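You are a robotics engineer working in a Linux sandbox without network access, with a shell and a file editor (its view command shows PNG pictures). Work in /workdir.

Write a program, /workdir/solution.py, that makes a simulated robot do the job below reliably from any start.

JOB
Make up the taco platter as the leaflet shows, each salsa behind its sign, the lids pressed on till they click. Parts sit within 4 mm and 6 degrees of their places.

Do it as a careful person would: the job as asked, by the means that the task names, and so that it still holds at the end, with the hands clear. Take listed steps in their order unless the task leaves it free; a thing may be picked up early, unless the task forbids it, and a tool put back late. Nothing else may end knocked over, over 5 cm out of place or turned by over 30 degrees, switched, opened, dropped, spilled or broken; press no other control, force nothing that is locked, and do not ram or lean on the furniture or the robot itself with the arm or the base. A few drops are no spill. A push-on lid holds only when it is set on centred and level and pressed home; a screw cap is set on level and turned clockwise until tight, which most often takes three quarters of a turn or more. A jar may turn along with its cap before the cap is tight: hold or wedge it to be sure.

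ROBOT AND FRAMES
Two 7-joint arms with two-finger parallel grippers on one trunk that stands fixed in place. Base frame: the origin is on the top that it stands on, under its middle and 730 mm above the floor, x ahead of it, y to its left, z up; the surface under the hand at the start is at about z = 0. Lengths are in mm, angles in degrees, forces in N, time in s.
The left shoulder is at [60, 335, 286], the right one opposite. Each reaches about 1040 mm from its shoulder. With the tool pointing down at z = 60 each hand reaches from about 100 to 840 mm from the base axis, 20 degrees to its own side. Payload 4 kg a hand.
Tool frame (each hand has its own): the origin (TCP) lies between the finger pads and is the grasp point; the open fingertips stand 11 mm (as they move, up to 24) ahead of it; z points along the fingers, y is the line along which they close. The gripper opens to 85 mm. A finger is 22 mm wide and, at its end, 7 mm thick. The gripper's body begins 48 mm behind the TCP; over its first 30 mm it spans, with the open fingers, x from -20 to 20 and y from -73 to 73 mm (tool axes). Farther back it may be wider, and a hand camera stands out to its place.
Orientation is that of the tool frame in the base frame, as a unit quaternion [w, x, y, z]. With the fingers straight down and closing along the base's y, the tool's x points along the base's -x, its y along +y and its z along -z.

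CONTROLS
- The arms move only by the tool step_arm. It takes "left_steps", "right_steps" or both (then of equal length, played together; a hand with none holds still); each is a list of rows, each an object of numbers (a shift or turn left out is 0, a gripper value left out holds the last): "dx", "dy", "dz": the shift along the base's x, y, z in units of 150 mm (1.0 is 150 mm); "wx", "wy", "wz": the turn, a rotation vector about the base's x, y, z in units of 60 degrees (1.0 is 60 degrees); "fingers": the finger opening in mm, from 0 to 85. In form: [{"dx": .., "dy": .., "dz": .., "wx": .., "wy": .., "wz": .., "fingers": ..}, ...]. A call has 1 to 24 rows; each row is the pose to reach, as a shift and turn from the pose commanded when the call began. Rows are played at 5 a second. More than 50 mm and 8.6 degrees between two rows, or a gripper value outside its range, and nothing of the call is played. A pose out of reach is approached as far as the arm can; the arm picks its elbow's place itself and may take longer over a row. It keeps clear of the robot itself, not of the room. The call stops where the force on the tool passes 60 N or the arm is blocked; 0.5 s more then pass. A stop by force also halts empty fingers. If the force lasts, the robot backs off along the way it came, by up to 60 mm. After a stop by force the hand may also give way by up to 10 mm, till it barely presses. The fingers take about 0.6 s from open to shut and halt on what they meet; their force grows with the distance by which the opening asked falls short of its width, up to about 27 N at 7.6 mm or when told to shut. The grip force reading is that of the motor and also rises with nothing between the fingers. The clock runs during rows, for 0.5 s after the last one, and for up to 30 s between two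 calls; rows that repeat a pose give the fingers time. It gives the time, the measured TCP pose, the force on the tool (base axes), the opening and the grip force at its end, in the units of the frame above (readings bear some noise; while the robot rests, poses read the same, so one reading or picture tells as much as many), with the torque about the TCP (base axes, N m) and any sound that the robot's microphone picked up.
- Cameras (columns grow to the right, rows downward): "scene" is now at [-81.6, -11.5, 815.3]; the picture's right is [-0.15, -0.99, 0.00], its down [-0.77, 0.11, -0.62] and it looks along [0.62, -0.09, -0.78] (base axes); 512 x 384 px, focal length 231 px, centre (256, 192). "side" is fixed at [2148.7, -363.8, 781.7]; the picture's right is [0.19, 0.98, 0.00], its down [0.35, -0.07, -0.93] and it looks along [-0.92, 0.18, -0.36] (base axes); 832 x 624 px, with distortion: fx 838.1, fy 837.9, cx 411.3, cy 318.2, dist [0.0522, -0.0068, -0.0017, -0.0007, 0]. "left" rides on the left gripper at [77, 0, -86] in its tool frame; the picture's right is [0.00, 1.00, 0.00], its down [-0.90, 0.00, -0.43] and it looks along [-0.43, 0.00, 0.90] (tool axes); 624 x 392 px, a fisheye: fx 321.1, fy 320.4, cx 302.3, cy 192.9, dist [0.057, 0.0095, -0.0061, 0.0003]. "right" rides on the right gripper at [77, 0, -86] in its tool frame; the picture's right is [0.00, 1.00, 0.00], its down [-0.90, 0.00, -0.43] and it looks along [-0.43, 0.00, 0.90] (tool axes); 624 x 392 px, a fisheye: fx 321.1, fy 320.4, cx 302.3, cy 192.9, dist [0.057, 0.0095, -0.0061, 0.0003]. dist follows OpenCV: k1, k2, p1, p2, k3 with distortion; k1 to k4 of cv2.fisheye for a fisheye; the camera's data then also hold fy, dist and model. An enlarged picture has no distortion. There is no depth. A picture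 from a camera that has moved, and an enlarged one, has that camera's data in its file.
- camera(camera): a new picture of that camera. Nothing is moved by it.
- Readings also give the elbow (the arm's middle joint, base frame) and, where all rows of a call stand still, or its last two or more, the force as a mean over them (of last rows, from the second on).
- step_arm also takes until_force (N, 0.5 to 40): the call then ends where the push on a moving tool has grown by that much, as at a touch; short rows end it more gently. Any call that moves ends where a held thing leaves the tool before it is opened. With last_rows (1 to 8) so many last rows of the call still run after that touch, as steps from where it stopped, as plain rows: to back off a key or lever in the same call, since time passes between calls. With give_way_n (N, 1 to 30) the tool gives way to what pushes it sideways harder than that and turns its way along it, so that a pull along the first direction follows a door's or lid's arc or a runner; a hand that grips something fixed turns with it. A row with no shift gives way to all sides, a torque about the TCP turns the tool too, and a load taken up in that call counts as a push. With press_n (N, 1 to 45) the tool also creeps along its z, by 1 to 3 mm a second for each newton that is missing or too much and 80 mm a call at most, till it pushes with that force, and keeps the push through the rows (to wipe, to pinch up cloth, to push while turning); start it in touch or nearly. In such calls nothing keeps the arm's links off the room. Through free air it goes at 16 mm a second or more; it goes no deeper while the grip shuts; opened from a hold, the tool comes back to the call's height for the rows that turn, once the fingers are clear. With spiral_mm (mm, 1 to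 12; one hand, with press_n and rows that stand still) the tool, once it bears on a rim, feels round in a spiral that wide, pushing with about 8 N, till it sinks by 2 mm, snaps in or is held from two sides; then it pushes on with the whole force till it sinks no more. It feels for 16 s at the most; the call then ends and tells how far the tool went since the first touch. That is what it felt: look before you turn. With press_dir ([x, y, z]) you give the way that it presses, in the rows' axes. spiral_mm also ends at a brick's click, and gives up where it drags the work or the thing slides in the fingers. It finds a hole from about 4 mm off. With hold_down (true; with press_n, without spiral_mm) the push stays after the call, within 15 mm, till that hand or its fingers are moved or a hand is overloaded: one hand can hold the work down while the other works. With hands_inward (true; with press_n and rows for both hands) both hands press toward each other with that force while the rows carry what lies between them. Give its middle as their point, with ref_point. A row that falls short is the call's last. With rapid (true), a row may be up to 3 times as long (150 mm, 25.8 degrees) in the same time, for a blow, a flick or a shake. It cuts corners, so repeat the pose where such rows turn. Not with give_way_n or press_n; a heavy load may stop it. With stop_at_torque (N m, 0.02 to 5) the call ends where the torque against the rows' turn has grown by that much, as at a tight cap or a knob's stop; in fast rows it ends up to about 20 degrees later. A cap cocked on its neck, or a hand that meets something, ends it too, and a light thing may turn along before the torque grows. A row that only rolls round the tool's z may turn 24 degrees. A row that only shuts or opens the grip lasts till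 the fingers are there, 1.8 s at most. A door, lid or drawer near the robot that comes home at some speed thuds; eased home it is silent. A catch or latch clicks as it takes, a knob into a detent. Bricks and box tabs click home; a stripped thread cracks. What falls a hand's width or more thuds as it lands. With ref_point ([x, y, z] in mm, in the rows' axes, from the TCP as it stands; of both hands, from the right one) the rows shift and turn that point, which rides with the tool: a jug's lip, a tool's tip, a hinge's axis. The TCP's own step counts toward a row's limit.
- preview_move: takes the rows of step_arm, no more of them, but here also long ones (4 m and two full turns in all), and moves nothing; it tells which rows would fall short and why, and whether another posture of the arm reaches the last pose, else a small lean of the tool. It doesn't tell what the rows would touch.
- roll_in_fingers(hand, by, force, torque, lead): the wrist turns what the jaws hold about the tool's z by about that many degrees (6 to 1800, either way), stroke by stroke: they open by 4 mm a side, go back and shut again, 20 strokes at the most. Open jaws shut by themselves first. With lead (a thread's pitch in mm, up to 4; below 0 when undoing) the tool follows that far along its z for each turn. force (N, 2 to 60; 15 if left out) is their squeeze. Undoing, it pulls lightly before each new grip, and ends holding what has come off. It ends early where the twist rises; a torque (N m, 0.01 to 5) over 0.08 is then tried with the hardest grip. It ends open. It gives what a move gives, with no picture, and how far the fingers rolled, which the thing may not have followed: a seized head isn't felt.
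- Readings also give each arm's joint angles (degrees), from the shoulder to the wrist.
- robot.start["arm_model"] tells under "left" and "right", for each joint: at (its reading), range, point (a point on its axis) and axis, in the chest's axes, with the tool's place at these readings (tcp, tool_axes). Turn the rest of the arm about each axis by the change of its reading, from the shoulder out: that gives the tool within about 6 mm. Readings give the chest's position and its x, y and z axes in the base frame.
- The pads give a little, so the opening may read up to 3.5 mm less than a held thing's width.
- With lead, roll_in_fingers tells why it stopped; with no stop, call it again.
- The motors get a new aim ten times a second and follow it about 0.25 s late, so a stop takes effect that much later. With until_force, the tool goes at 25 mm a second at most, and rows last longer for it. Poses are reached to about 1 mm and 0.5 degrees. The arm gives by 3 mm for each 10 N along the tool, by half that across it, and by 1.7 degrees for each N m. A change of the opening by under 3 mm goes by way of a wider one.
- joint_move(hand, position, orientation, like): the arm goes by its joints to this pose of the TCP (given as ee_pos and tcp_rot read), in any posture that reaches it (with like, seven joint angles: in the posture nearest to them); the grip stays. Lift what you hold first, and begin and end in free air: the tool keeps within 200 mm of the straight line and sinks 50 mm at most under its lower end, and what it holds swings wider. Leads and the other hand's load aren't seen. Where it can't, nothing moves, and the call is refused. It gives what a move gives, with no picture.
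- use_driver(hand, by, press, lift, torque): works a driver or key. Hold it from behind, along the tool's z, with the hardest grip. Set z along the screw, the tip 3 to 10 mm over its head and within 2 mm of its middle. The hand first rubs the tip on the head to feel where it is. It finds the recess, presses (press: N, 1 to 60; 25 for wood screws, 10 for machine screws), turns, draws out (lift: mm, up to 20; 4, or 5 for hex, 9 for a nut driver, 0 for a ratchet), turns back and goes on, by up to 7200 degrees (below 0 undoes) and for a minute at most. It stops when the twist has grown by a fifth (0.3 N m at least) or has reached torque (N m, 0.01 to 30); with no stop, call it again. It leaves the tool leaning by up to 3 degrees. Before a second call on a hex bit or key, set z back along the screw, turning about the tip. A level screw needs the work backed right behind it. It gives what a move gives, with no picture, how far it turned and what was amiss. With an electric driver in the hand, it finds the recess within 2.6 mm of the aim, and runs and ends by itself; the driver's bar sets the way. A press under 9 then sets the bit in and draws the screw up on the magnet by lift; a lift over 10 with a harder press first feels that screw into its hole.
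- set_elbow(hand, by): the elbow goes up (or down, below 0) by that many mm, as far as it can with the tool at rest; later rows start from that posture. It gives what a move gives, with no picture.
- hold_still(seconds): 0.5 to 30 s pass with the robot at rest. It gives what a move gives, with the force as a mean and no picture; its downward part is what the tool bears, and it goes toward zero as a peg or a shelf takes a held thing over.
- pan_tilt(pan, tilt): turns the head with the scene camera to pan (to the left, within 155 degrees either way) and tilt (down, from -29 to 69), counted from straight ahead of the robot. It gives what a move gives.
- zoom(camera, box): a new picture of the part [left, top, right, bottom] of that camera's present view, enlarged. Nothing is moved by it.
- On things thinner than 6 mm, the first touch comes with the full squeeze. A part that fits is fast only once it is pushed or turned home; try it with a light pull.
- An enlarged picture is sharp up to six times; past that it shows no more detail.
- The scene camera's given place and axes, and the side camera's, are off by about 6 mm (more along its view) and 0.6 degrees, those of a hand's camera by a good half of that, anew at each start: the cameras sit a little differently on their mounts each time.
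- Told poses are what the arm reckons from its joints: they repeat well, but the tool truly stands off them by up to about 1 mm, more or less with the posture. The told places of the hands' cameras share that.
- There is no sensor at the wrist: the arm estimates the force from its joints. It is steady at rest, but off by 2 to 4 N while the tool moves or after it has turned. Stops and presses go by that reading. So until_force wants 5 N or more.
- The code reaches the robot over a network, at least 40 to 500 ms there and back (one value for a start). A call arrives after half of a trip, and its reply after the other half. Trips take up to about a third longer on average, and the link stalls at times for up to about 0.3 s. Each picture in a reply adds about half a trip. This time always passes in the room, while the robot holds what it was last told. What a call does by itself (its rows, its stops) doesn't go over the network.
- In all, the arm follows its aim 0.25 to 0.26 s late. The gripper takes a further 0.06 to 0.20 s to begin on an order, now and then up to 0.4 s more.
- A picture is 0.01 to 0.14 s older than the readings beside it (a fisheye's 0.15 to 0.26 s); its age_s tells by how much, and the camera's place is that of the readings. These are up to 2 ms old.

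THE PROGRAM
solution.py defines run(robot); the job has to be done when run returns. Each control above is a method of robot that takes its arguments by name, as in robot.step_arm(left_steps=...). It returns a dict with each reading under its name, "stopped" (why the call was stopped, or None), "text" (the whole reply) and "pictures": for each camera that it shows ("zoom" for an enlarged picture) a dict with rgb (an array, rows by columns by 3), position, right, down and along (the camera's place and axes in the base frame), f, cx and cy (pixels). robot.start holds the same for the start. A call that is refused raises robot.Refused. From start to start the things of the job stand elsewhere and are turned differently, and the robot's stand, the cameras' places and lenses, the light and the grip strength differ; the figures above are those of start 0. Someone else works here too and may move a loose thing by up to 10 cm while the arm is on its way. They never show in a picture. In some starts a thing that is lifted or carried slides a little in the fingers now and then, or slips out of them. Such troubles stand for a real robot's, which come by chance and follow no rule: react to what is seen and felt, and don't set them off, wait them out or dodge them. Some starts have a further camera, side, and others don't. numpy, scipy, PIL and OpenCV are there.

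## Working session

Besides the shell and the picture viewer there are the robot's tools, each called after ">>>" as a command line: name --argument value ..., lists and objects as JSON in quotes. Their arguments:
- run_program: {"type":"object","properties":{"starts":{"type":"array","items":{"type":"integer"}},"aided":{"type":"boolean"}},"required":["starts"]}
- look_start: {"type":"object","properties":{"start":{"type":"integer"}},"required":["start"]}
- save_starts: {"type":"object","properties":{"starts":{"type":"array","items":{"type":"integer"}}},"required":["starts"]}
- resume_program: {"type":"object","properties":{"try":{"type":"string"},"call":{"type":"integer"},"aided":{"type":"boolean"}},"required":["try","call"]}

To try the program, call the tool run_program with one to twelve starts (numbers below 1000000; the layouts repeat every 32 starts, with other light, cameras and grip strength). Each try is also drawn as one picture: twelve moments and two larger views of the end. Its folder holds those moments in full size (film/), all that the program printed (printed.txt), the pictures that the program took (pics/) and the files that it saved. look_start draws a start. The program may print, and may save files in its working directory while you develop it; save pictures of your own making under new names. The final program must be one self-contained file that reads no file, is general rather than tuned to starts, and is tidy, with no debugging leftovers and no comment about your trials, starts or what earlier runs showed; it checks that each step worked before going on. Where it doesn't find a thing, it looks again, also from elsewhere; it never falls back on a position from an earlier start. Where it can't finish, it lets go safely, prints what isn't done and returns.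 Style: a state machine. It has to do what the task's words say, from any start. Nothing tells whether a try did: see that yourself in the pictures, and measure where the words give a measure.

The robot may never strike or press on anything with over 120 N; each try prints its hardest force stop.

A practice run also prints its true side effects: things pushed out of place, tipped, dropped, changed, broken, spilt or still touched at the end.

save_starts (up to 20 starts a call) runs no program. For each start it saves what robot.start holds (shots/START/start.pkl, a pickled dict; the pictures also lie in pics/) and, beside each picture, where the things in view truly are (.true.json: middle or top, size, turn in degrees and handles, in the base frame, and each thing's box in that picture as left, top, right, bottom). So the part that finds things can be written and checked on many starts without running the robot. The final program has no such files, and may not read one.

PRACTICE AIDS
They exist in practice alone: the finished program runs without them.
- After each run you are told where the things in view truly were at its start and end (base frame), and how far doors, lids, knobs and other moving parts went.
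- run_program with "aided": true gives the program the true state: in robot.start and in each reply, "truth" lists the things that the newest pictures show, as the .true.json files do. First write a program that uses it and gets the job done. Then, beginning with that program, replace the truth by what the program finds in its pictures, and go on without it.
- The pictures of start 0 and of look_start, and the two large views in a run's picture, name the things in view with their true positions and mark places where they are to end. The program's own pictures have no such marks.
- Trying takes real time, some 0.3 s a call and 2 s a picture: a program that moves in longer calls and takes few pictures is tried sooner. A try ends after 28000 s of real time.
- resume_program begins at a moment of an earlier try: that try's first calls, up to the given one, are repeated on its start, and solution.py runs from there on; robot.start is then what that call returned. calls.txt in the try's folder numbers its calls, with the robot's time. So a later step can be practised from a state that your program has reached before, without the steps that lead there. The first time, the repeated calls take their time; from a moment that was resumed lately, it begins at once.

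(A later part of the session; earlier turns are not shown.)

```bash
cd /workdir && cat src/e_world.py src/f_survey.py
```

```text
# ---------------------------------------------------------------- the bench and what is on it

# Extents about the board's middle: (x from, x to), (y from, y to).
BENCH = ((-430.0, 160.0), (-575.0, 548.0))
MAT = ((-240.0, 130.0), (-470.0, 465.0))
COUNTER_Y, COUNTER_TOP = 564.0, 175.0
AREAS = [(x, y) for y in (-370.0, 0.0, 360.0) for x in (-250.0, 10.0)]
AREA_HALF = np.array([175.0, 215.0])
REACHES = (6, 5, 4, 3, 2, 1.5, 1, 1)


class Solid:
    """A convex obstacle. `slack` is how much nearer than usual the fingers may come to it."""

    def __init__(self, planes, corners, slack=0.0):
        self.planes, self.slack = planes, slack
        self.low, self.high = corners.min(0), corners.max(0)

    @classmethod
    def around(cls, corners, slack=0.0):
        return cls(hull_planes(corners), corners, slack)


def clearance(solids, balls, enough=40.0):
    """The smallest gap between the balls (x, y, z, radius) and the solids, up to `enough`."""
    least = enough
    for solid in solids:
        outside = np.maximum(solid.low - balls[:, :3], balls[:, :3] - solid.high).max(1) - balls[:, 3]
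        near = outside < least - solid.slack
        if near.any():
            gaps = (balls[near, :3] @ solid.planes[:, :3].T + solid.planes[:, 3]).max(1) - balls[near, 3]
            least = min(least, float(np.maximum(gaps, outside[near]).min()) + solid.slack)
    return least


def carry_balls(matrix, balls):
    return np.column_stack([carry(matrix, balls[:, :3]), balls[:, 3]])


def gripper_solids(tool, *openings):
    """A gripper with its wrist and its camera, as an obstacle for the other."""
    hulls = [hull for opening in openings for hull in gripper_hulls(opening, 0.0)]
    hulls += [drum_corners([(46, -310), (46, -75)]), box_corners((30, 102), (-48, 48), (-124, -84))]
    return [Solid.around(carry(tool, hull)) for hull in hulls]


class Thing:
    """A loose part: where it was last seen, where it was last set down, and the place that it fills."""

    def __init__(self, kind, pose):
        self.kind, self.pose = kind, pose
        self.seat = self.place = None

    @property
    def middle(self):
        return carry(self.pose, self.kind.middle)

    @property
    def tilt(self):
        return angle_between(self.pose[:3, 2], Z)

    @property
    def foot(self):
        return float(carry(self.pose, self.kind.corners)[:, 2].min())

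    def fall(self, kind):
        """Takes a thing that has tipped over as one of a fallen kind."""
        self.kind, self.pose, self.seat = kind, kind.like(self.pose), None
        return self

    def restore(self):
        if isinstance(self.kind, Fallen):
            self.kind, self.pose, self.seat = self.kind.proper, self.pose @ self.kind.own, None

    def surroundings(self, margin):
        corners = carry(self.pose, self.kind.corners)
        return np.vstack([corners + margin * way for way in (X, -X, Y, -Y)])

    def solids(self):
        moved = inverse(self.pose)
        return [Solid(planes @ moved, carry(self.pose, hull)) for planes, hull in zip(self.kind.planes, self.kind.hulls)]


class World:
    """What is known of the bench, and the ways through the air above it."""

    def __init__(self, board):
        self.board = board
        self.leaflet = None
        self.things = []
        self.doubts = []
        self.other_hand = []

    def forget(self, thing):
        """Strikes a thing off, and remembers that it could not be taken where it seemed to be."""
        if thing in self.things:
            self.things.remove(thing)
            self.doubts.append(thing.middle)

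    def on_board(self, x, y, z=0.0):
        return self.board @ frame((x, y, z))

    def on_bench(self, x, y, height=0.0):
        return carry(self.board, (x, y, height - BOARD_TOP))

    def level_under(self, point, margin=0.0):
        """The height of what a thing rests on at a point, with the mat taken as wider by a margin."""
        x, y, _ = carry(inverse(self.board), point)
        if abs(x) < 110 and abs(y) < 170:
            return BOARD_TOP
        return MAT_TOP if all(low - margin < value < high + margin for value, (low, high) in zip((x, y), MAT)) else 0.0

    def fixtures(self):
        def block(x, y, z, slack=0.0):
            return Solid.around(carry(self.board, box_corners(x, y, np.array(z) - BOARD_TOP)), slack)

        solids = [block((-900, BENCH[0][1]), BENCH[1], (-40, 0), 3.0),
                  block(*MAT, (-40, MAT_TOP), 3.0),
                  block((-110, 110), (-170, 170), (-40, BOARD_TOP), 3.0),
                  block((SLOT_X - 6.5, SLOT_X + 6.5), (-142, 142), (0, BOARD_TOP + SLOT_HEIGHT)),
                  block((-1200, 900), (-900, BENCH[1][0]), (-40, 1500), -4.0),
                  block((-1200, 260), (COUNTER_Y, 1200), (-40, COUNTER_TOP), -4.0),
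                  block((-1200, 260), (COUNTER_Y + 45, 1200), (-40, COUNTER_TOP + 100), -4.0)]
        if self.leaflet is None:
            solids.append(block((-520, -300), (-330, 330), (0, 265)))
        else:
            card = carry(self.leaflet, box_corners((0,), (-212, 212), (0, 300)))
            solids.append(Solid.around(np.vstack([card, card * (1, 1, 0) - (0, 0, 5)]), -4.0))
        return solids

    def movables(self, *ignored):
        return self.other_hand + [solid for thing in self.things if thing not in ignored for solid in thing.solids()]

    def solids(self, *ignored):
        return self.fixtures() + self.movables(*ignored)

    def vacant(self, thing, solids):
        """Whether a thing would lie on the bench with its core clear of the solids."""
        x, y, _ = carry(inverse(self.board), thing.middle)
        level = self.level_under(thing.middle, 8.0)
        rise, berth = (16, 1) if level == BOARD_TOP else (12, 9)
        foot = max(thing.foot, level)
        core = [(foot + rise, berth), (max(foot + rise, thing.middle[2]), berth), (foot + thing.middle[2] - thing.foot, -3)]
        free = clearance(solids, np.array([(*thing.middle[:2], z, radius) for z, radius in core], float)) > 0
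        return free and BENCH[0][0] < x < BENCH[0][1] and BENCH[1][0] < y < BENCH[1][1]

    def masked(self, shot, *ignored):
        """The shot with the known things, apart from the ignored ones, as blinds."""
        shot = copy.copy(shot)
        shot.blinds = shot.blinds + [solid.planes for solid in self.movables(*ignored)]
        return shot

    def travel(self, hand, goal, fingers=None, load=None, ignored=()):
        """Takes the tool to a pose, with the elbow up and the joints unwound for a long way."""
        hand.lift_elbow()
        if hand.wound and np.linalg.norm(goal[:2, 3] - hand.tool[:2, 3]) > 130:
            bearing = -hand.outward * np.clip(-hand.outward * hand.bearing(hand.tool), 10, 40)
            self.glide(hand, hand.raised(bearing, 345), fingers, load, ignored)
            hand.lift_elbow()
            for inward, reach in ((15, 420), (25, 460), (5, 440), (35, 400)):
                with contextlib.suppress(Setback):
                    if hand.wound:
                        hand.unwind(hand.raised(-hand.outward * inward, reach))
        self.glide(hand, goal, fingers, load, ignored)
        hand.lift_elbow()

    def glide(self, hand, goal, fingers, load, ignored):
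        """Takes the tool to a pose by the lowest clear way. `load` is points held, in the tool frame."""
        start, solids = hand.tool, self.solids(*ignored)
        body = np.vstack([gripper_balls(opening) for opening in {hand.opening, hand.opening if fingers is None else fingers}])
        if load is not None:
            body = np.vstack([body, np.column_stack([load, np.zeros(len(load))])])

        def room(poses):
            return clearance(solids, np.vstack([part for pose in poses for part in (carry_balls(pose, body), hand.arm_balls(pose))]))

        if room([goal]) < -5:
            raise Setback(f"no room for the {hand.side} hand")
        wanted = min(10.0, room([start]) - 1, room([goal]) - 1)
        limit = max(1.0, hand.strain(start), hand.strain(goal)) + 0.1
        x, y, _ = carry(inverse(self.board), (start[:3, 3] + goal[:3, 3]) / 2)
        open_air = self.on_bench(np.clip(x, -140, -40), np.clip(y, -400, 400), min(start[2, 3], goal[2, 3]))
        detours = [[], [frame(start[:3, 3], goal[:3, :3])], [frame(goal[:3, 3], start[:3, :3])],
                   [frame(open_air, start[:3, :3]), frame(open_air, goal[:3, :3])]]
        best = (-np.inf, None)
        for lift, detour in sorted(itertools.product((0, 15, 30, 50, 75, 105, 140, 190, 260), range(4)),
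                                   key=lambda option: option[0] + 35 * option[1]):
            level = min(start[2, 3], goal[2, 3]) + lift
            way = [shifted(pose, max(level - pose[2, 3], 0) * Z) for pose in [start] + detours[detour] + [goal]] + [goal]
            way = [pose for before, pose in zip([start] + way, way) if not np.allclose(before, pose, atol=1e-3)] or [goal]
            poses = hand.through(way, 20.0)
            merit = min(room(poses), wanted) - 40 * max(0.0, max(hand.strain(pose) for pose in poses) - limit)
            best = max(best, (merit, way), key=lambda option: option[0])
            if merit >= wanted:
                break
        if room(hand.through(best[1], 20.0)) < min(wanted, 0.0) - 2:
            raise Setback(f"no clear way for the {hand.side} hand")
        hand.move(*best[1], fingers=fingers)

    def vantage(self, hand, target, distance, yaws=None, leans=(-12, 0, 12, 24, 36), above=9.0, like=None):
        """The handiest clear tool pose from which the camera sees a point, turned `like` the present one or another."""
        solids, body, like = self.solids(), gripper_balls(85.0), hand.tool if like is None else like
        yaws = lean_and_yaw(like[:3, :3])[1] + np.arange(-180, 180, 20) if yaws is None else yaws

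        def cost(option):
            pose, lean = option
            turning = abs(hand.twist(pose) - hand.twist(like))
            room = clearance(solids, np.vstack([carry_balls(pose, body), hand.arm_balls(pose)]))
            return (100 * max(0.0, hand.strain(pose) - 0.6) + 2 * max(0.0, 25 - room) + 0.1 * turning + 0.1 * abs(lean)
                    + 0.3 * max(0.0, 14 - hand.slope(pose)))

        return min(((hand.viewpoint(target, distance, yaw, lean, above), lean) for yaw in yaws for lean in leans), key=cost)[0]


def find_board(shots):
    """The board's rough pose: the best fit of its rectangle to the wood colour in a picture."""
    cell, best = 4.0, (0.0, None)
    x, y = np.meshgrid(np.arange(200, 1000, cell), np.arange(-600, 600, cell), indexing="ij")
    for shot in shots:
        pixels = shot.project(np.stack([x, y, np.full_like(x, BOARD_TOP)], -1))
        rgb, seen = shot.sample(pixels, 0.7), shot.holds(pixels)
        grey = np.median(rgb[seen], axis=0)
        wood = np.float32(has_colour(rgb / grey * 128, "wood") & seen)
        for yaw in np.arange(-20, 21, 2.0):
            grid = np.stack(np.meshgrid(*[np.arange(-60, 61) * cell] * 2, indexing="ij"), -1)
            outside = (np.abs(grid @ turn(Z, yaw)[:2, :2]) - (110, 170)).max(-1)
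            kernel = np.float32((outside <= 0) * 1.0 - (outside > 0) * (outside < 30))
            score = cv2.filter2D(wood, -1, kernel / (outside <= 0).sum(), borderType=cv2.BORDER_CONSTANT)
            at = np.unravel_index(np.argmax(score), score.shape)
            if score[at] > best[0]:
                best = (score[at], frame((x[at], y[at], BOARD_TOP), turn(Z, yaw)))
    return best[1] if best[0] > 0.45 else None


def balance(shot, world):
    """Colour gains that make the mat around the board a middle grey."""
    ring = [world.on_bench(-130, y, MAT_TOP) for y in range(-200, 201, 25)]
    ring += [world.on_bench(x, y, MAT_TOP) for x in range(-110, 111, 20) for y in (-195, 190)]
    ring = np.array(ring)[unblocked(shot, np.array(ring))]
    return np.median(shot.sample(shot.project(ring), 1.5), axis=0) if len(ring) > 8 else None


def judge(kind, shots, pose):
    """How well the pictures bear out a thing at a pose; above zero it counts as seen."""
    edges, count = edge_support(kind.outline, shots, pose)
    if count < 24:
        return -1.0
    return edges - kind.least_support - 1.5 * max(0.0, 0.7 - colour_support(kind.outline, shots, pose))


def settle(kind, shots, start, world):
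    """Fits a thing that rests somewhere, preferring it level on the bench. Returns its merit and its pose."""
    free = fit(kind.outline, shots, start, (8, 8, 6, 10, 10, 6), REACHES)
    tilt, nearest = angle_between(free[:3, 2], Z), min((0.0, MAT_TOP, BOARD_TOP), key=lambda z: abs(z - free[2, 3]))
    options = [(0.14 if tilt < 7 and abs(free[2, 3] - nearest) < 7 else 0.04, free)]
    if tilt < 25:
        top = carry(free, kind.height * Z)
        sight, expected = top - shots[-1].camera[:3, 3], world.level_under(top)
        for level in {expected, nearest}:
            foot = top + sight * (level + kind.height - top[2]) / sight[2] - kind.height * Z
            if abs(level - free[2, 3]) < 18:
                pose = frame(foot, turn_between(free[:3, 2], Z) @ free[:3, :3])
                options.append((0.06 * (level != expected), fit(kind.outline, shots, pose, (8, 8, 0.5, 0.3, 0.3, 6), REACHES[2:])))
    doubt, merit, pose = max(((doubt, judge(kind, shots, pose), pose) for doubt, pose in options),
                             key=lambda option: option[1] - option[0])
    return merit - min(doubt, 0.04), kind.righted(pose, shots[-1])


def detect(kind, plans, world, count, solids, upset):
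    """The likeliest things of a kind that the plans show clear of the solids, as (merit, pose)."""
    found = []
    for tilt in kind.tilts(upset):
        searches = [plan.search(kind.outline, kind.attitudes(tilt), min(0.6 * kind.radius, 25)) for plan in plans]
        starts = ((shot, start) for _, shot, start in heapq.merge(*searches, key=lambda option: -option[0])
                  if world.vacant(Thing(kind, start), solids))
        found += [settle(kind, [shot], start, world) for shot, start in itertools.islice(starts, 2 * count + 2)]
    found = [(merit, pose) for merit, pose in found if merit > 0 and -12 < Thing(kind, pose).foot < 90]
    return sorted(found, key=lambda option: -option[0])


def measure(thing, shots, world):
    """Finds a thing anew close to where it is thought to be; the last picture has to show it. Returns the merit."""
    kind, shots = thing.kind, [world.masked(shot, thing) for shot in shots]
    options = [settle(kind, shots, thing.pose, world)]
    for rock in kind.rocks if thing.seat is not None else ():
        start = thing.seat @ frame(rotation=turn(Y, rock))
        pose = fit(kind.outline, shots, start, kind.sway, REACHES[2:] if rock else (8,) + REACHES, thing.seat[:3, :3])
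        options.append((judge(kind, shots, pose) + 0.1, pose))
    if max(merit for merit, _ in options) < 0.2:
        plan = Plan(shots[-1], thing.middle, kind.radius + 35, thing.foot)
        options += [settle(kind, shots, pose, world) for _, pose in detect(kind, [plan], world, 1, [], upset=True)[:3]]
    merit, pose = max(options, key=lambda option: option[0])
    if min(merit + 0.1 * (len(shots) > 1), judge(kind, shots[-1:], pose) + 0.05) < 0:
        raise Setback(f"the {kind.title} is not seen where it was")
    thing.pose = kind.turned_like(pose, thing.pose)
    return merit


def find_leaflet(shot, world):
    """The leaflet's pose and its order of salsas, or None where they cannot be made out."""
    def posed(x, y, yaw):
        return frame(world.on_bench(x, y, 3.0), world.board[:3, :3] @ turn(Z, yaw) @ turn(Y, -LEAFLET_LEAN))

    grey = cv2.GaussianBlur(shot.rgb.mean(2), (0, 0), 2.0)
    offsets = LEAFLET.inward * np.sign(LEAFLET.tint[:, :1]) * 7.0
    shifts = np.array([(x, y, 0) for x in np.arange(-420, -200, 7.0) for y in np.arange(-200, 201, 7.0)])
    options = []
    for yaw in np.arange(-30, 31, 3.0):
        light, dark = (shot.project(carry(posed(0, 0, yaw), LEAFLET.point + way * offsets)
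                                    + (shifts @ world.board[:3, :3].T)[:, None]).astype(np.float32) for way in (1, -1))
        step = cv2.remap(grey, light, None, cv2.INTER_LINEAR) - cv2.remap(grey, dark, None, cv2.INTER_LINEAR)
        score = (np.clip(step, -40, 40) * (shot.holds(light) & shot.holds(dark))).mean(1)
        options.append((score.max(), yaw, shifts[np.argmax(score)]))
    for _, yaw, shift in sorted(options, key=lambda option: -option[0])[:3]:
        pose = fit(LEAFLET, [shot], posed(shift[0], shift[1], yaw), (15, 15, 2, 0.3, 1, 5), (14, 10, 7, 5, 3, 2, 2))
        cups = carry(pose, DRAWN_CUPS)
        if edge_support(LEAFLET, [shot], pose)[0] < 0.4 or not unblocked(shot, cups).all():
            continue
        colours = shot.sample(shot.project(cups), 1.5)
        colours /= colours.sum(1, keepdims=True)
        inks = np.array([(0.52, 0.26, 0.22), (0.33, 0.44, 0.23), (0.48, 0.34, 0.18), (0.34, 0.34, 0.32)])
        gaps = np.linalg.norm(colours[:, None] - inks, axis=2)
        places, salsas = linear_sum_assignment(gaps)
        if gaps[places, salsas].max() < 0.11:
            return pose, [SALSAS[k] for k in salsas]
    return None


# ---------------------------------------------------------------- getting to know the bench

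KIT = [(RACK, 1), (RAIL, 1), (TACO, 3), (LIME, 2), (LID, 4)] + [(kind, 1) for kind in (*CUPS.values(), *SIGNS.values())]
SURVEY_YAWS = ((-20, 0, 20), (-80, -60, 60, 80), (-130, -110, 110, 130))


class Scout:
    """Moves the hand cameras about to calibrate them and to find things."""

    def __init__(self, rig):
        self.rig = rig
        self.world = None
        self.order = None
        self.working = None
        self.calibrated = []
        self.misses = 0

    def find_bench(self):
        shot = Shot(self.rig.robot.start["pictures"]["scene"])
        for hand in self.rig.hands.values():
            hand.move(shifted(hand.tool, max(0.0, 335 - hand.tool[2, 3]) * Z), fingers=85)
        board = find_board([shot])
        for pan in (0, 20, -20):
            if board is None:
                self.rig.call("pan_tilt", pan=pan, tilt=50)
                shots = [Shot(self.rig.call("camera", camera="scene")["pictures"]["scene"])]
                board = find_board(shots + [hand.look() for hand in self.rig.hands.values()])
        if board is None:
            raise Setback("the serving board is not in sight")
        self.world = World(board)

    def park(self, hand):
        self.world.travel(hand, frame((470, hand.outward * 372, 335), aimed(0.0)), fingers=85)

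    def back_off(self):
        """Takes the working hand up out of trouble and parks it."""
        hand = self.working
        hand.play(hand.through([shifted(hand.tool, np.clip(260 - hand.tool[2, 3], 1, 80) * Z)], 20.0))
        self.park(hand)

    def engage(self, hand):
        """Makes room for a hand by parking the other."""
        if self.working is not hand:
            self.park(next(other for other in self.rig.hands.values() if other is not hand))
            self.working = hand

    def calibrate(self, hand):
        """Finds how the camera truly sits on the hand, from views of the board all round."""
        self.engage(hand)
        world, out, shots = self.world, hand.outward, []
        for x, y, yaw, lean in ((-120, 150, -135, 0), (-70, -10, -75, 0), (-140, -40, -10, 18), (-90, 190, 55, 0)):
            pose = frame(world.on_bench(x, out * y, 245), aimed(out * yaw, lean))
            while hand.strain(pose) > 0.5 and np.linalg.norm(pose[:2, 3] - hand.shoulder[:2]) > 450:
                pose = shifted(pose, -10 * heading(hand.bearing(pose)))
            world.travel(hand, pose, fingers=85)
            shots.append(hand.look(carry(world.board, box_corners((-115, 115), (-175, 175), (0,)))))
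        greys = [grey for grey in (balance(shot, world) for shot in shots) if grey is not None]
        if greys:
            hand.gains = hand.gains * 128 / np.median(greys, axis=0)
        for shot in shots:
            plan = Plan(shot, world.board[:3, 3], 220.0, BOARD_TOP)
            yaw = azimuth(world.board[:3, 0])
            for _, _, start in itertools.islice(plan.search(BOARD, [spin(yaw + k) for k in range(-4, 5)], 30), 1):
                board = fit(BOARD, shots, start, (8, 8, 0.1, 0.02, 0.02, 2), (8, 6, 5, 4, 3, 2, 2, 1.2, 1, 0.8),
                            mount_spread=(3, 3, 3, 0.4, 0.4, 0.4))
                if edge_support(BOARD, shots, board)[0] > 0.5:
                    return self.agree(hand, frame(np.r_[board[:2, 3], BOARD_TOP], turn(Z, azimuth(board[:3, 0]))))
                hand.mount[:] = np.eye(4)
        raise Setback(f"the {hand.side} camera could not make out the board")

    def agree(self, hand, board):
        """Takes the board as the first hand finds it, and shifts the second hand's readings to match."""
        if self.calibrated:
            hand.offset = self.world.board[:3, 3] - board[:3, 3]
            hand.aim = shifted(hand.aim, hand.offset)
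            board = stepped(board, step_between(board, self.world.board) * (1, 1, 1, 0.5, 0.5, 0.5))
        self.world.board = board
        self.calibrated.append(hand)

    def read_leaflet(self, hand):
        self.engage(hand)
        for x, y in ((-160, 0), (-130, 70), (-130, -70), (-100, 0)):
            self.world.travel(hand, frame(self.world.on_bench(x, y, 250), aimed(0.0, -8.0)), fingers=85)
            found = find_leaflet(hand.look(), self.world)
            if found:
                self.world.leaflet, self.order = found
                return
        raise Setback("the leaflet could not be read")

    def view_area(self, centre, half, distance, yaws=None):
        hand = self.rig.hands["left" if centre[1] > self.world.board[1, 3] else "right"]
        self.engage(hand)
        self.world.travel(hand, self.world.vantage(hand, centre, distance, yaws), fingers=85)
        return hand.look(centre + box_corners((-half[0], half[0]), (-half[1], half[1]), (0,)))

    def missing(self, kind):
        return dict(KIT)[kind] - sum(thing.kind is kind for thing in self.world.things)

    def enter(self, plans, upset, witnesses=()):
        """Adds the missing things that the plans show, and that the witnesses' pictures bear out."""
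        world = self.world
        for kind in [kind for kind, _ in KIT if self.missing(kind)]:
            found = detect(kind, plans, world, self.missing(kind), world.solids(), upset)
            if witnesses:
                found = [settle(kind, [world.masked(shot) for shot in witnesses], pose, world) for _, pose in found[:6]]
            things = [(merit, Thing(kind, kind.turned_like(pose, world.board))) for merit, pose in found if merit > 0]
            looks = self.missing(kind) + 2
            for merit, thing in sorted(things, key=lambda option: self.doubt(option[1]) - option[0]):
                if self.missing(kind) and world.vacant(thing, world.solids()):
                    sure = merit - self.doubt(thing) > 0.2
                    looks -= not sure
                    if sure or looks >= 0 and self.confirm(thing) and world.vacant(thing, world.solids()):
                        world.things.append(thing)

    def confirm(self, thing):
        """Whether a closer look bears out a thing that was seen only faintly; each vain search lowers the bar."""
        try:
            shot = self.view_area(thing.middle, np.full(2, thing.kind.radius + 25), 215 + 0.6 * thing.kind.radius)
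            if measure(thing, [shot], self.world) > 0.12 - 0.04 * self.misses:
                return True
        except Setback as setback:
            print(f"Second look: {setback}.")
        self.world.doubts.append(thing.middle)
        return False

    def doubt(self, thing):
        return 0.15 * sum(np.linalg.norm(thing.middle - point) < 30 for point in self.world.doubts)

    def take_stock(self, yaws, upset=False):
        """Looks over the bench for whatever is missing, which may have been `upset` by a fall."""
        centres = [self.world.on_bench(x, y, MAT_TOP) for x, y in AREAS]
        shots = [self.view_area(centre, AREA_HALF, 400.0, yaws) for centre in centres]
        self.enter([Plan(shot, centre, AREA_HALF + 60, MAT_TOP / 2) for shot, centre in zip(shots, centres)], upset)

    def look_round(self, point):
        """Looks from two sides for whatever is missing near a point, on the bench or on top of other things."""
        centre, half = np.r_[point[:2], MAT_TOP], np.full(2, 165.0)
        shots = [self.view_area(centre, half, 330.0)]
        yaw = lean_and_yaw(shots[0].tool[:3, :3])[1]
        shots.append(self.view_area(centre, half, 330.0, yaw + np.array([-100, -80, -60, 60, 80, 100])))
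        self.enter([Plan(shot, centre, half + 40, level) for shot in shots for level in (6.0, 34.0, 62.0)], True, shots)

    def clutter(self, side):
        """Points, as balls, where the mat on one side of the board does not look bare."""
        centre, half = self.world.on_bench(-60, side * 240, MAT_TOP), np.array([200.0, 250.0])
        plan = Plan(self.view_area(centre, half, 430.0, (-20, 0, 20)), centre, half, MAT_TOP)
        rough = (plan.strength((0, 0, 0)).max(0) > 0.45) | (plan.pooled(~plan.seen) > 0)
        rough[[0, -1]] = rough[:, [0, -1]] = True
        points = plan.low + np.argwhere(rough) * plan.CELL
        return np.column_stack([points, np.full(len(points), MAT_TOP + 18), np.zeros(len(points))])
```

```bash
cd /workdir && cat src/g_grips.py src/h_porter.py
```

```text
# ---------------------------------------------------------------- choosing how to hold a thing

CRUISE, WORST_GRIP = 96.0, 60.0


class Place:
    """Where a thing is to rest: an offset from a landmark, which is another place or the board.

    `lip` is how far above its seat the thing first meets what guides it in.
    """

    def __init__(self, name, kind, offset, lip, landmark=None):
        self.name, self.kind, self.offset, self.lip, self.landmark = name, kind, offset, lip, landmark
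        self.thing = None

    def pose(self, world):
        return (world.board if self.landmark is None else self.landmark.thing.pose) @ self.offset


def stopover(world, kind, pose):
    return Place("stopover", kind, inverse(world.board) @ pose, SLOT_HEIGHT)


class Grip:
    """One way to take a thing and set it down: `hold` is the tool's pose in the thing's frame.

    The spins turn that frame about its own axis; the gaps are the fingers' room on either side.
    """

    def __init__(self, cost, hand, hold, take, put):
        self.cost, self.hand, self.hold = cost, hand, hold
        (self.take_spin, self.take_gap), (self.put_spin, self.put_gap) = take, put


def hold_on(kind, contact, lean):
    """The tool's pose on a thing, with the pads' lowest corner at its floor and close under the contact."""
    rotation = aimed(0.0, lean)
    sin, cos, way = np.sin(np.radians(abs(lean))), np.cos(np.radians(lean)), 1.0 if lean >= 0 else -1.0
    depth = (contact[2] - kind.floor - 11 * sin) / cos
    ahead = max(depth * sin - 11 * cos, -2.5 * cos / max(sin, 1e-6))
    corner = np.array([contact[0] + way * ahead, contact[1], kind.floor])
    return frame(corner - rotation @ (-way * 11, 0, tip_depth(kind.width)), rotation)


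@functools.cache
def holds(kind, contacts, rolls=(0.0,)):
    """The tool's poses on a kind of thing with their costs, the straightest first."""
    count, found = int(kind.most_lean / 5), []
    shares = np.arange(-count, count + 1) / max(count, 1)
    sides = (0, 180) if len(kind.spins()) == 1 else (0,)
    for share, contact, roll, side in itertools.product(shares, contacts, rolls, sides):
        lean, contact = share * kind.most_lean, turn(Z, side) @ contact
        rolled = frame(contact, turn(X, roll)) @ frame(-contact)
        found.append((6 * share ** 2 + 0.04 * max(0.0, -lean) + abs(roll), spin(side) @ rolled @ hold_on(kind, contact, lean)))
    return sorted(found, key=lambda option: option[0])


def lifted(tool, rise):
    """The tool raised in the plane of its pads."""
    way = Z - tool[:3, 1] * np.clip(tool[2, 1], -0.5, 0.5)
    return shifted(tool, way * rise / way[2])


def over(tool, load=None):
    """The tool raised until its fingers and its load clear everything that stands on the bench."""
    points = np.array([(x, y, 24.0) for x in (-11, 11) for y in (-45, 45)])
    lowest = carry(tool, points if load is None else np.vstack([points, load]))[:, 2].min()
    return lifted(tool, max(CRUISE - lowest, 12.0))


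def drawn_back(tool, by=65.0):
    return tool @ frame((0, 0, -by))


def rate(hand, tool, width, load, solids):
    """The cost of gripping or letting go at a tool pose, and the gap that the fingers can open by."""
    high = over(tool, load)
    strain = max(hand.strain(tool), hand.strain(high))
    if strain > 1:
        return np.inf, 0.0
    ramp = [lifted(tool, rise) for rise in (0, 10, 22, 40)] + [high]
    fixed = np.vstack([carry_balls(tool, gripper_balls(width)), hand.arm_balls(tool), hand.arm_balls(high)])
    best = (np.inf, 0.0)
    for gap in (9.0, 6.0, 3.5):
        body = gripper_balls(width + 2 * gap)
        room = clearance(solids, np.vstack([fixed] + [carry_balls(pose, body) for pose in ramp]), 4.0)
        if room > -3:
            best = min(best, (6 * strain ** 2 + 0.35 * (9 - gap) + 0.7 * (4 - room) ** 2, gap))
        if room >= 4:
            break
    return best


def best_spin(hand, kind, hold, pose, spins, solids, bound, laden=False):
    """The cost of holding a thing at a pose, with its best spin and gap; None for these where it exceeds the bound."""
    options, load = [], carry(inverse(hold), kind.corners) if laden else None
    for degrees in spins if bound > 0 else ():
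        tool = pose @ spin(degrees) @ hold
        ease = 0.006 * abs(hand.twist(tool)) + (angle_between(tool[:3, 2], -Z) / 40) ** 2 + 20 * tool[2, 1] ** 2
        ease += 0.04 * max(0.0, 12 - hand.slope(shifted(tool, 90 * Z)))
        options.append((ease + 6 * hand.strain(tool) ** 2, ease, degrees, tool))
    found = (bound, None)
    for least, ease, degrees, tool in sorted(options, key=lambda option: option[0]):
        if least < found[0]:
            cost, gap = rate(hand, tool, kind.width, load, solids)
            found = min(found, (cost + ease, (degrees, gap)), key=lambda option: option[0])
    return found


def shunned(hand, hold, failed):
    return sum(2.0 for grip in failed if grip.hand is hand and angle_apart(grip.hold, hold) < 8)


def plan_grip(hands, thing, target, solids, failed=()):
    """The best grip by which one hand can bring a thing to a pose, or None; it shuns grips like the failed ones."""
    kind, best = thing.kind, None
    for (base, hold), hand in itertools.product(holds(kind, kind.grip_at, kind.rolls), hands):
        base += shunned(hand, hold, failed)
        bound = (best.cost if best else WORST_GRIP) - base
        put_cost, put = best_spin(hand, kind, hold, target, kind.spins(), solids, bound, laden=True)
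        take_cost, take = best_spin(hand, kind, hold, thing.pose, kind.spins(), solids, bound - put_cost)
        if take:
            best = Grip(base + put_cost + take_cost, hand, hold, take, put)
    return best


class Handover:
    """Plans how one hand picks up a fallen thing and the other takes it over to bring it to a pose."""
    GAP, COST = 7.0, 3.0

    def __init__(self, world, giver, taker, kind, target, solids):
        self.giver, self.taker, self.kind, self.solids = giver, taker, kind, solids
        self.point = np.array([np.clip(world.board[0, 3] - 185, 400, 500), 0.0, 180.0])
        self.puts = []
        for base, hold in holds(kind.proper, kind.proper.catch_at or kind.proper.grip_at):
            cost, put = best_spin(taker, kind.proper, hold, target, kind.proper.spins(), solids, WORST_GRIP, laden=True)
            self.puts += [(base + cost, hold, put)] * (put is not None)
        self.puts.sort(key=lambda option: option[0])

    def pick(self, thing, failed):
        """The giver's best grip, or None."""
        takes, best = [], None
        for base, hold in holds(self.kind, self.kind.grip_at) if self.puts else ():
            cost, take = best_spin(self.giver, self.kind, hold, thing.pose, self.kind.spins(), self.solids, WORST_GRIP)
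            takes += [(base + cost + shunned(self.giver, hold, failed), hold, take)] * (take is not None)
        for cost, hold, take in sorted(takes, key=lambda option: option[0]):
            catch, _ = self.catch(hold, (best.cost if best else WORST_GRIP) - self.COST - cost)
            if catch:
                best = Grip(self.COST + cost + catch.cost, self.giver, hold, take, (0.0, self.GAP))
        return best

    def catch(self, given, bound=WORST_GRIP):
        """The taker's best grip on a thing that the giver holds at `given`, and the giver's tool pose for it."""
        proper, given, best = self.kind.proper, inverse(self.kind.own) @ given, (None, None)
        hindrance = gripper_solids(given, self.kind.width, self.kind.width + 2 * self.GAP)
        body = np.vstack([gripper_balls(proper.width), gripper_balls(proper.width + 2 * self.GAP)])
        for (base, hold, put), degrees in itertools.product(self.puts, proper.spins()):
            caught = spin(degrees) @ hold
            apt = base < bound and angle_between(given[:3, 2], caught[:3, 2]) < 165
            room = clearance(hindrance, carry_balls(caught, body), 12.0) if apt else 0.0
            for yaw in (0, -20, 20, -40, 40) if room > 3 else ():
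                meeting = self.meeting(given, caught, yaw)
                cost = base + 0.03 * abs(yaw) + 0.08 * (12 - room) ** 2
                if cost < bound:
                    cost += self.effort(self.giver, meeting @ given) + self.effort(self.taker, meeting @ caught)
                if cost < bound:
                    bound, best = cost, (Grip(cost, self.taker, hold, (degrees, self.GAP), put), meeting @ given)
        return best

    def meeting(self, given, caught, yaw):
        """The thing's pose at which both tools lean alike, each toward its own side."""
        up, across = unit(-given[:3, 2] - caught[:3, 2]), unit(caught[:3, 2] - given[:3, 2]) * self.giver.outward
        return frame(self.point, turn(Z, yaw) @ np.array([np.cross(across, up), across, up]))

    def effort(self, hand, tool):
        strain = max(hand.strain(tool), hand.strain(drawn_back(tool)))
        if strain > 0.9 or clearance(self.solids, np.vstack([carry_balls(tool, gripper_balls(85.0)), hand.arm_balls(tool)])) < 10:
            return np.inf
        return 6 * strain ** 2 + 0.006 * abs(hand.twist(tool))


def bare_spots(world, kind, clutter, solids):
    """Poses in which a thing can rest on the bare mat, the roomiest first and none much like another."""
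    found = []
    for x, y in itertools.product(np.arange(MAT[0][0] + 45, MAT[0][1] - 40, 20), np.arange(MAT[1][0] + 50, MAT[1][1] - 45, 20)):
        point = world.on_bench(x, y, MAT_TOP)
        inside = np.all((point[:2] > clutter[:, :2].min(0)) & (point[:2] < clutter[:, :2].max(0)))
        if inside and clearance(solids, np.r_[point[:2], MAT_TOP + 12, 0.0][None]) > 5:
            near = clutter[np.linalg.norm(clutter[:, :2] - point[:2], axis=1) < kind.radius + 50]
            for attitude in kind.attitudes(kind.tilts()[0], 45.0):
                pose = frame(point, world.board[:3, :3]) @ attitude
                room = clearance(Thing(kind, pose).solids(), near, 45.0) if len(near) else 45.0
                found += [(room - 0.02 * abs(y), pose)] * (room > 10)
    spots = []
    for _, pose in sorted(found, key=lambda option: -option[0]):
        if all(np.linalg.norm(pose[:3, 3] - spot[:3, 3]) > 90 or angle_apart(pose, spot) > 20 for spot in spots):
            spots.append(pose)
    return spots


def platter(order):
    """The places of the platter, in the order of the leaflet's steps."""
    rack = Place("rack", RACK, frame((*RACK_AT, 0)), PIN_HEIGHT)
    rail = Place("rail", RAIL, frame((*RAIL_AT, 0)), PIN_HEIGHT)
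    tacos = [Place(f"taco {k + 1}", TACO, frame((0, y, 3)), 28.0, rack) for k, y in enumerate(VALLEYS[::-1])]
    limes = [Place(f"lime {k + 1}", LIME, frame((x, y, 0)), 7.0) for k, (x, y) in enumerate(RINGS[::-1])]
    cups = [Place(f"{colour} cup", CUPS[colour], frame((0, y, 0)), 14.0, rail) for colour, y in zip(order, STATIONS)]
    lids = [Place(f"lid of the {cup.name}", LID, frame((0, 0, LID_SEAT)), 9.0, cup) for cup in cups]
    signs = [Place(f"{colour} sign", SIGNS[colour], frame((SLOT_X, y, 0)), SLOT_HEIGHT) for colour, y in zip(order, STATIONS)]
    return [rack, rail] + tacos + limes + cups + lids + signs


# ---------------------------------------------------------------- taking and placing

def misfit(thing, seat):
    """How far a thing is from a seat, as a share of what is accepted."""
    pose = thing.kind.turned_like(thing.pose, seat)
    shift = np.linalg.norm(carry(pose, thing.kind.middle) - carry(seat, thing.kind.middle))
    return max(shift / 3.0, angle_apart(pose, seat) / 4.0)


class Porter:
    """Carries one thing to one place.

    `held` is the thing's pose in the tool frame while it is gripped; `skew` takes the board to where
    the arm finds it in its posture over the place.
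    """

    def __init__(self, scout, thing, place, grip, failed):
        self.scout, self.world, self.hand = scout, scout.world, grip.hand
        self.thing, self.kind, self.place, self.grip, self.failed = thing, thing.kind, place, grip, failed
        self.held = self.origin = self.seat = None
        self.skew = np.eye(4)

    @property
    def load(self):
        return carry(self.held, self.kind.corners)

    @property
    def holding(self):
        return self.held is not None and self.kind.width - self.kind.squeeze + 1.2 < self.hand.opening < self.kind.width + 4

    def replan(self):
        return plan_grip([self.hand], self.thing, self.place.pose(self.world), self.world.solids(self.thing), self.failed)

    def approach(self):
        """Measures the thing from two sides and ends above it, with the grip that suits it then."""
        thing, kind, world, hand = self.thing, self.kind, self.world, self.hand
        self.scout.engage(hand)
        tool = thing.pose @ spin(self.grip.take_spin) @ self.grip.hold
        leans = np.clip(-lean_and_yaw(tool[:3, :3])[0][1], -10, 30) + np.array([0, -12, 12])
        world.travel(hand, world.vantage(hand, thing.middle, 190 + 0.6 * kind.radius, None, leans, 14.0, tool), fingers=85)
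        far = hand.look(thing.surroundings(30))
        measure(thing, [far], world)
        for _ in range(3):
            grip = self.replan()
            if grip is None:
                raise Setback(f"the {kind.title} cannot be gripped as planned")
            self.grip, planned = grip, thing.pose
            hand.set_fingers(kind.width + 2 * grip.take_gap)
            world.travel(hand, over(thing.pose @ spin(grip.take_spin) @ grip.hold))
            measure(thing, [far, hand.look(thing.surroundings(15))], world)
            if misfit(thing, planned) < 2.5:
                break
        self.origin = thing.pose = thing.pose @ spin(grip.take_spin)

    def take(self):
        self.hand.move(over(self.thing.pose @ self.grip.hold))
        self.close_on()
        self.rise(self.load)
        self.check_grip()

    def close_on(self):
        """Goes in gently, sees that the thing is between the fingers and grips it."""
        thing, kind, hand = self.thing, self.kind, self.hand
        goal = thing.pose @ self.grip.hold
        hand.feel(7.0, (goal, 5.0))
        if np.linalg.norm(step_between(goal, hand.tool)[:3]) > 3.5:
            raise Setback(f"the fingers met something at the {kind.title}")
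        if kind.floor < 1:
            hand.feel(5.5, (shifted(goal, -12 * Z), 1.2))
            goal[2, 3] = hand.tool[2, 3] + tip_depth(kind.width) - tip_depth(hand.opening) + kind.floor
        hand.trim(goal)
        shot = self.world.masked(hand.look(thing.surroundings(10)), thing)
        if edge_support(kind.outline, [shot], fit(kind.outline, [shot], thing.pose, (2, 2, 2, 2, 2, 2), (3, 2, 1.5, 1)))[0] < 0.25:
            raise Setback(f"the {kind.title} is not between the fingers")
        hand.set_fingers(kind.width - kind.squeeze)
        self.held = inverse(hand.tool) @ thing.pose
        self.held[1, 3] = inverse(self.grip.hold)[1, 3]
        self.check_grip()

    def check_grip(self):
        if not self.holding:
            raise Setback(f"the {self.kind.title} is not in the grip")

    def rise(self, load=None):
        """Goes straight up till all is clear of the bench, or as far as the arm reaches."""
        hand = self.hand
        start, clear = hand.tool, shifted(hand.tool, 18 * Z)
        top = shifted(clear, max(1.0, over(start, load)[2, 3] - clear[2, 3]) * Z)
        limit = max(1.0, hand.strain(clear))
        hand.run(hand.between(start, clear, 7.0) + [pose for pose in hand.between(clear, top, 16.0) if hand.strain(pose) <= limit])

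    def see_load(self, shot):
        """Finds how the thing sits in the fingers, in which it may have slid."""
        outline, start, axes = self.kind.gripped(self.hand.opening), shot.tool @ self.held, shot.tool[:3, :3]
        options = []
        for spread, reaches, doubt in (((0.6, 0.5, 0.5, 0.4, 0.5, 0.5), (1.5, 1, 1), 0.0),
                                       ((2, 0.5, 3, 1.0, 5, 1.0), (4, 3, 2, 1.5, 1, 1), 0.04),
                                       ((8, 0.5, 8, 1.0, 14, 1.0), (12, 10, 8, 6, 4, 3, 2, 1.5, 1, 1), 0.1)):
            pose = fit(outline, [shot], start, spread, reaches, axes)
            options.append((edge_support(outline, [shot], pose)[0] - doubt, pose))
        support, pose = max(options, key=lambda option: option[0])
        if support < 0.25:
            raise Setback(f"the {self.kind.title} sits badly in the fingers")
        self.held, self.thing.pose = inverse(shot.tool) @ pose, pose

    def see_place(self, shots):
        """Finds the place anew from the board and its landmark, as this camera sees them from here."""
        world, landmark = self.world, self.place.landmark and self.place.landmark.thing

        def refit(outline, start, spread, *ignored):
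            views = [world.masked(shot, self.thing, *ignored) for shot in shots]
            for view in views if self.kind is not LID else ():
                view.blinds += [solid.planes for solid in Thing(self.kind, view.tool @ self.held).solids()]
            pose = fit(outline, views, start, spread, (3, 2, 1.5, 1, 0.8))
            support, count = edge_support(outline, views, pose)
            return (pose if support > 0.25 else start), (support > 0.25 or count < 40)

        pose, seen = refit(BOARD, world.board, (2, 2, 0.7, 0.15, 0.15, 0.5))
        self.skew = pose @ inverse(world.board)
        if landmark:
            pose, seen_too = refit(landmark.kind.outline, self.skew @ landmark.pose, (1.5, 1.5, 0.5, 0.15, 0.15, 0.4), landmark)
            seen = seen or seen_too
        if not seen and self.place.name != "stopover":
            raise Setback(f"the place of the {self.place.name} is not seen where it was")
        return pose @ self.place.offset

    def tool_for(self, seat, across=0.0):
        """The tool's pose when the thing is in a seat, or a little beside it."""
        return seat @ frame(across * X) @ inverse(self.held)

    def hover(self, across):
        """Brings the thing close above its seat, by what the camera shows of both."""
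        thing, hand, shots = self.thing, self.hand, []
        for _ in range(4):
            self.check_grip()
            shots.append(hand.look(np.vstack([Thing(self.kind, pose).surroundings(45) for pose in (self.seat, hand.tool @ self.held)])))
            self.see_load(shots[-1])
            self.seat = self.see_place(shots[-2:]) @ spin(self.grip.put_spin)
            self.held = inverse(shots[-1].tool) @ self.kind.turned_like(thing.pose, self.seat)
            goal = shifted(self.tool_for(self.seat, across), (self.place.lip + 4) * Z)
            off = np.linalg.norm(carry(shots[-1].tool, self.load) - carry(goal, self.load), axis=1).max()
            if off > 0.5:
                hand.move(goal, pace=15.0)
                hand.trim(goal)
            if off < 1.2:
                break

    def put(self):
        """Carries the thing over and lowers it until it is felt to rest in its seat."""
        hand, world = self.hand, self.world
        self.seat, hand.rig.sounds = self.place.pose(world) @ spin(self.grip.put_spin), ""
        world.travel(hand, over(self.tool_for(self.seat), self.load), load=self.load, ignored=[self.thing])
        for across in self.kind.gropes + (0.0, 0.0):
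            self.hover(across)
            goal = self.tool_for(self.seat, across)
            hand.feel(5.5, (shifted(goal, 3 * Z), 3.0), (shifted(goal, -9 * Z), 1.2))
            self.check_grip()
            if self.clicked or hand.tool[2, 3] - goal[2, 3] < min(0.55 * self.place.lip, 6.0) and self.press_home(goal):
                return
            hand.move(shifted(goal, (self.place.lip + 4) * Z), pace=6.0)
        raise Setback(f"the {self.kind.title} does not go into its place")

    @property
    def clicked(self):
        """Whether a lid has been heard to snap onto its cup."""
        return self.kind is LID and self.seat is not None and any(word in self.hand.rig.sounds for word in ("snap", "click"))

    def press_home(self, goal):
        """Presses a lid until it clicks; other things need no pressing."""
        if self.kind is not LID or self.place.landmark is None:
            return True
        for force in (8.0, 14.0, 22.0, 32.0):
            if not self.clicked:
                self.hand.feel(force, (shifted(goal, -(8 + 0.6 * force) * Z), 1.5))
        return self.clicked

    def let_go(self):
        hand = self.hand
        if self.held is not None:
            self.thing.pose, self.held = hand.tool @ self.held, None
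            hand.set_fingers(max(hand.opening + 6, self.kind.width + 2 * self.grip.put_gap))
        self.rise()

    def release(self):
        """Lets go and returns whether the thing is seen to stay in its seat."""
        thing, hand = self.thing, self.hand
        self.let_go()
        thing.pose = thing.seat = self.kind.turned_like(self.seat, self.place.pose(self.world))
        if not self.clicked:
            measure(thing, [hand.look(thing.surroundings(25))], self.world)
        seated = misfit(thing, self.seat) < 1
        thing.pose, thing.seat = inverse(self.skew) @ thing.pose, inverse(self.skew) @ thing.seat
        return seated

    def put_back(self):
        """Sets the thing down where it was taken."""
        if self.origin is None:
            raise Setback("it came from the other hand")
        hand = self.hand
        for goal in [self.tool_for(self.origin, across) for across in self.kind.gropes]:
            self.rise(self.load)
            self.world.travel(hand, over(goal), load=self.load, ignored=[self.thing])
            hand.trim(over(goal))
            hand.feel(5.5, (shifted(goal, 14 * Z), 5.0), (shifted(goal, -6 * Z), 2.0))
            if hand.tool[2, 3] - goal[2, 3] < 6 or not self.holding:
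                break
        self.let_go()

    def set_down(self):
        """Lowers the thing onto whatever is under it."""
        hand = self.hand
        hand.feel(5.5, (shifted(hand.tool, -(carry(hand.tool, self.load)[:, 2].min() + 4) * Z), 4.0))
        self.let_go()


class Giver(Porter):
    """Picks up a fallen thing and hands it over, so that the other hand holds it the right way up."""

    def __init__(self, scout, thing, place, grip, failed, handover):
        super().__init__(scout, thing, place, grip, failed)
        self.kind, self.handover, self.taker = handover.kind, handover, None

    def replan(self):
        return self.handover.pick(self.thing, self.failed)

    def approach(self):
        self.thing.fall(self.kind)
        super().approach()

    def present(self):
        """Holds the thing out to the other hand, and returns the grip for that hand."""
        for _ in range(2):
            self.see_load(self.hand.look(Thing(self.kind, self.hand.tool @ self.held).surroundings(25)))
            grip, tool = self.handover.catch(inverse(self.held))
            if grip is None:
                raise Setback(f"the {self.kind.title} cannot be handed over as it sits in the fingers")
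            self.world.travel(self.hand, tool, load=self.load, ignored=[self.thing])
            self.check_grip()
        self.thing.pose = self.hand.tool @ self.held
        return grip

    def hand_over(self):
        """Has the other hand grip the thing; if that fails, that hand leaves again and this one still holds it."""
        thing, world, grip = self.thing, self.world, self.present()
        other = grip.hand
        thing.restore()
        thing.pose = thing.pose @ spin(grip.take_spin)
        taker = Porter(self.scout, thing, self.place, grip, self.failed)
        world.other_hand = gripper_solids(self.hand.tool, self.hand.opening + 3)
        try:
            world.travel(other, drawn_back(thing.pose @ grip.hold), fingers=taker.kind.width + 2 * grip.take_gap)
            taker.close_on()
        except Setback:
            self.withdraw(taker)
            raise
        finally:
            world.other_hand = []
        return taker

    def withdraw(self, porter):
        """Opens one of the two hands and takes it away from the other."""
        porter.held = None
        porter.hand.set_fingers(porter.kind.width + 2 * Handover.GAP)
        porter.hand.move(drawn_back(porter.hand.tool), pace=12.0)
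        self.scout.park(porter.hand)
```

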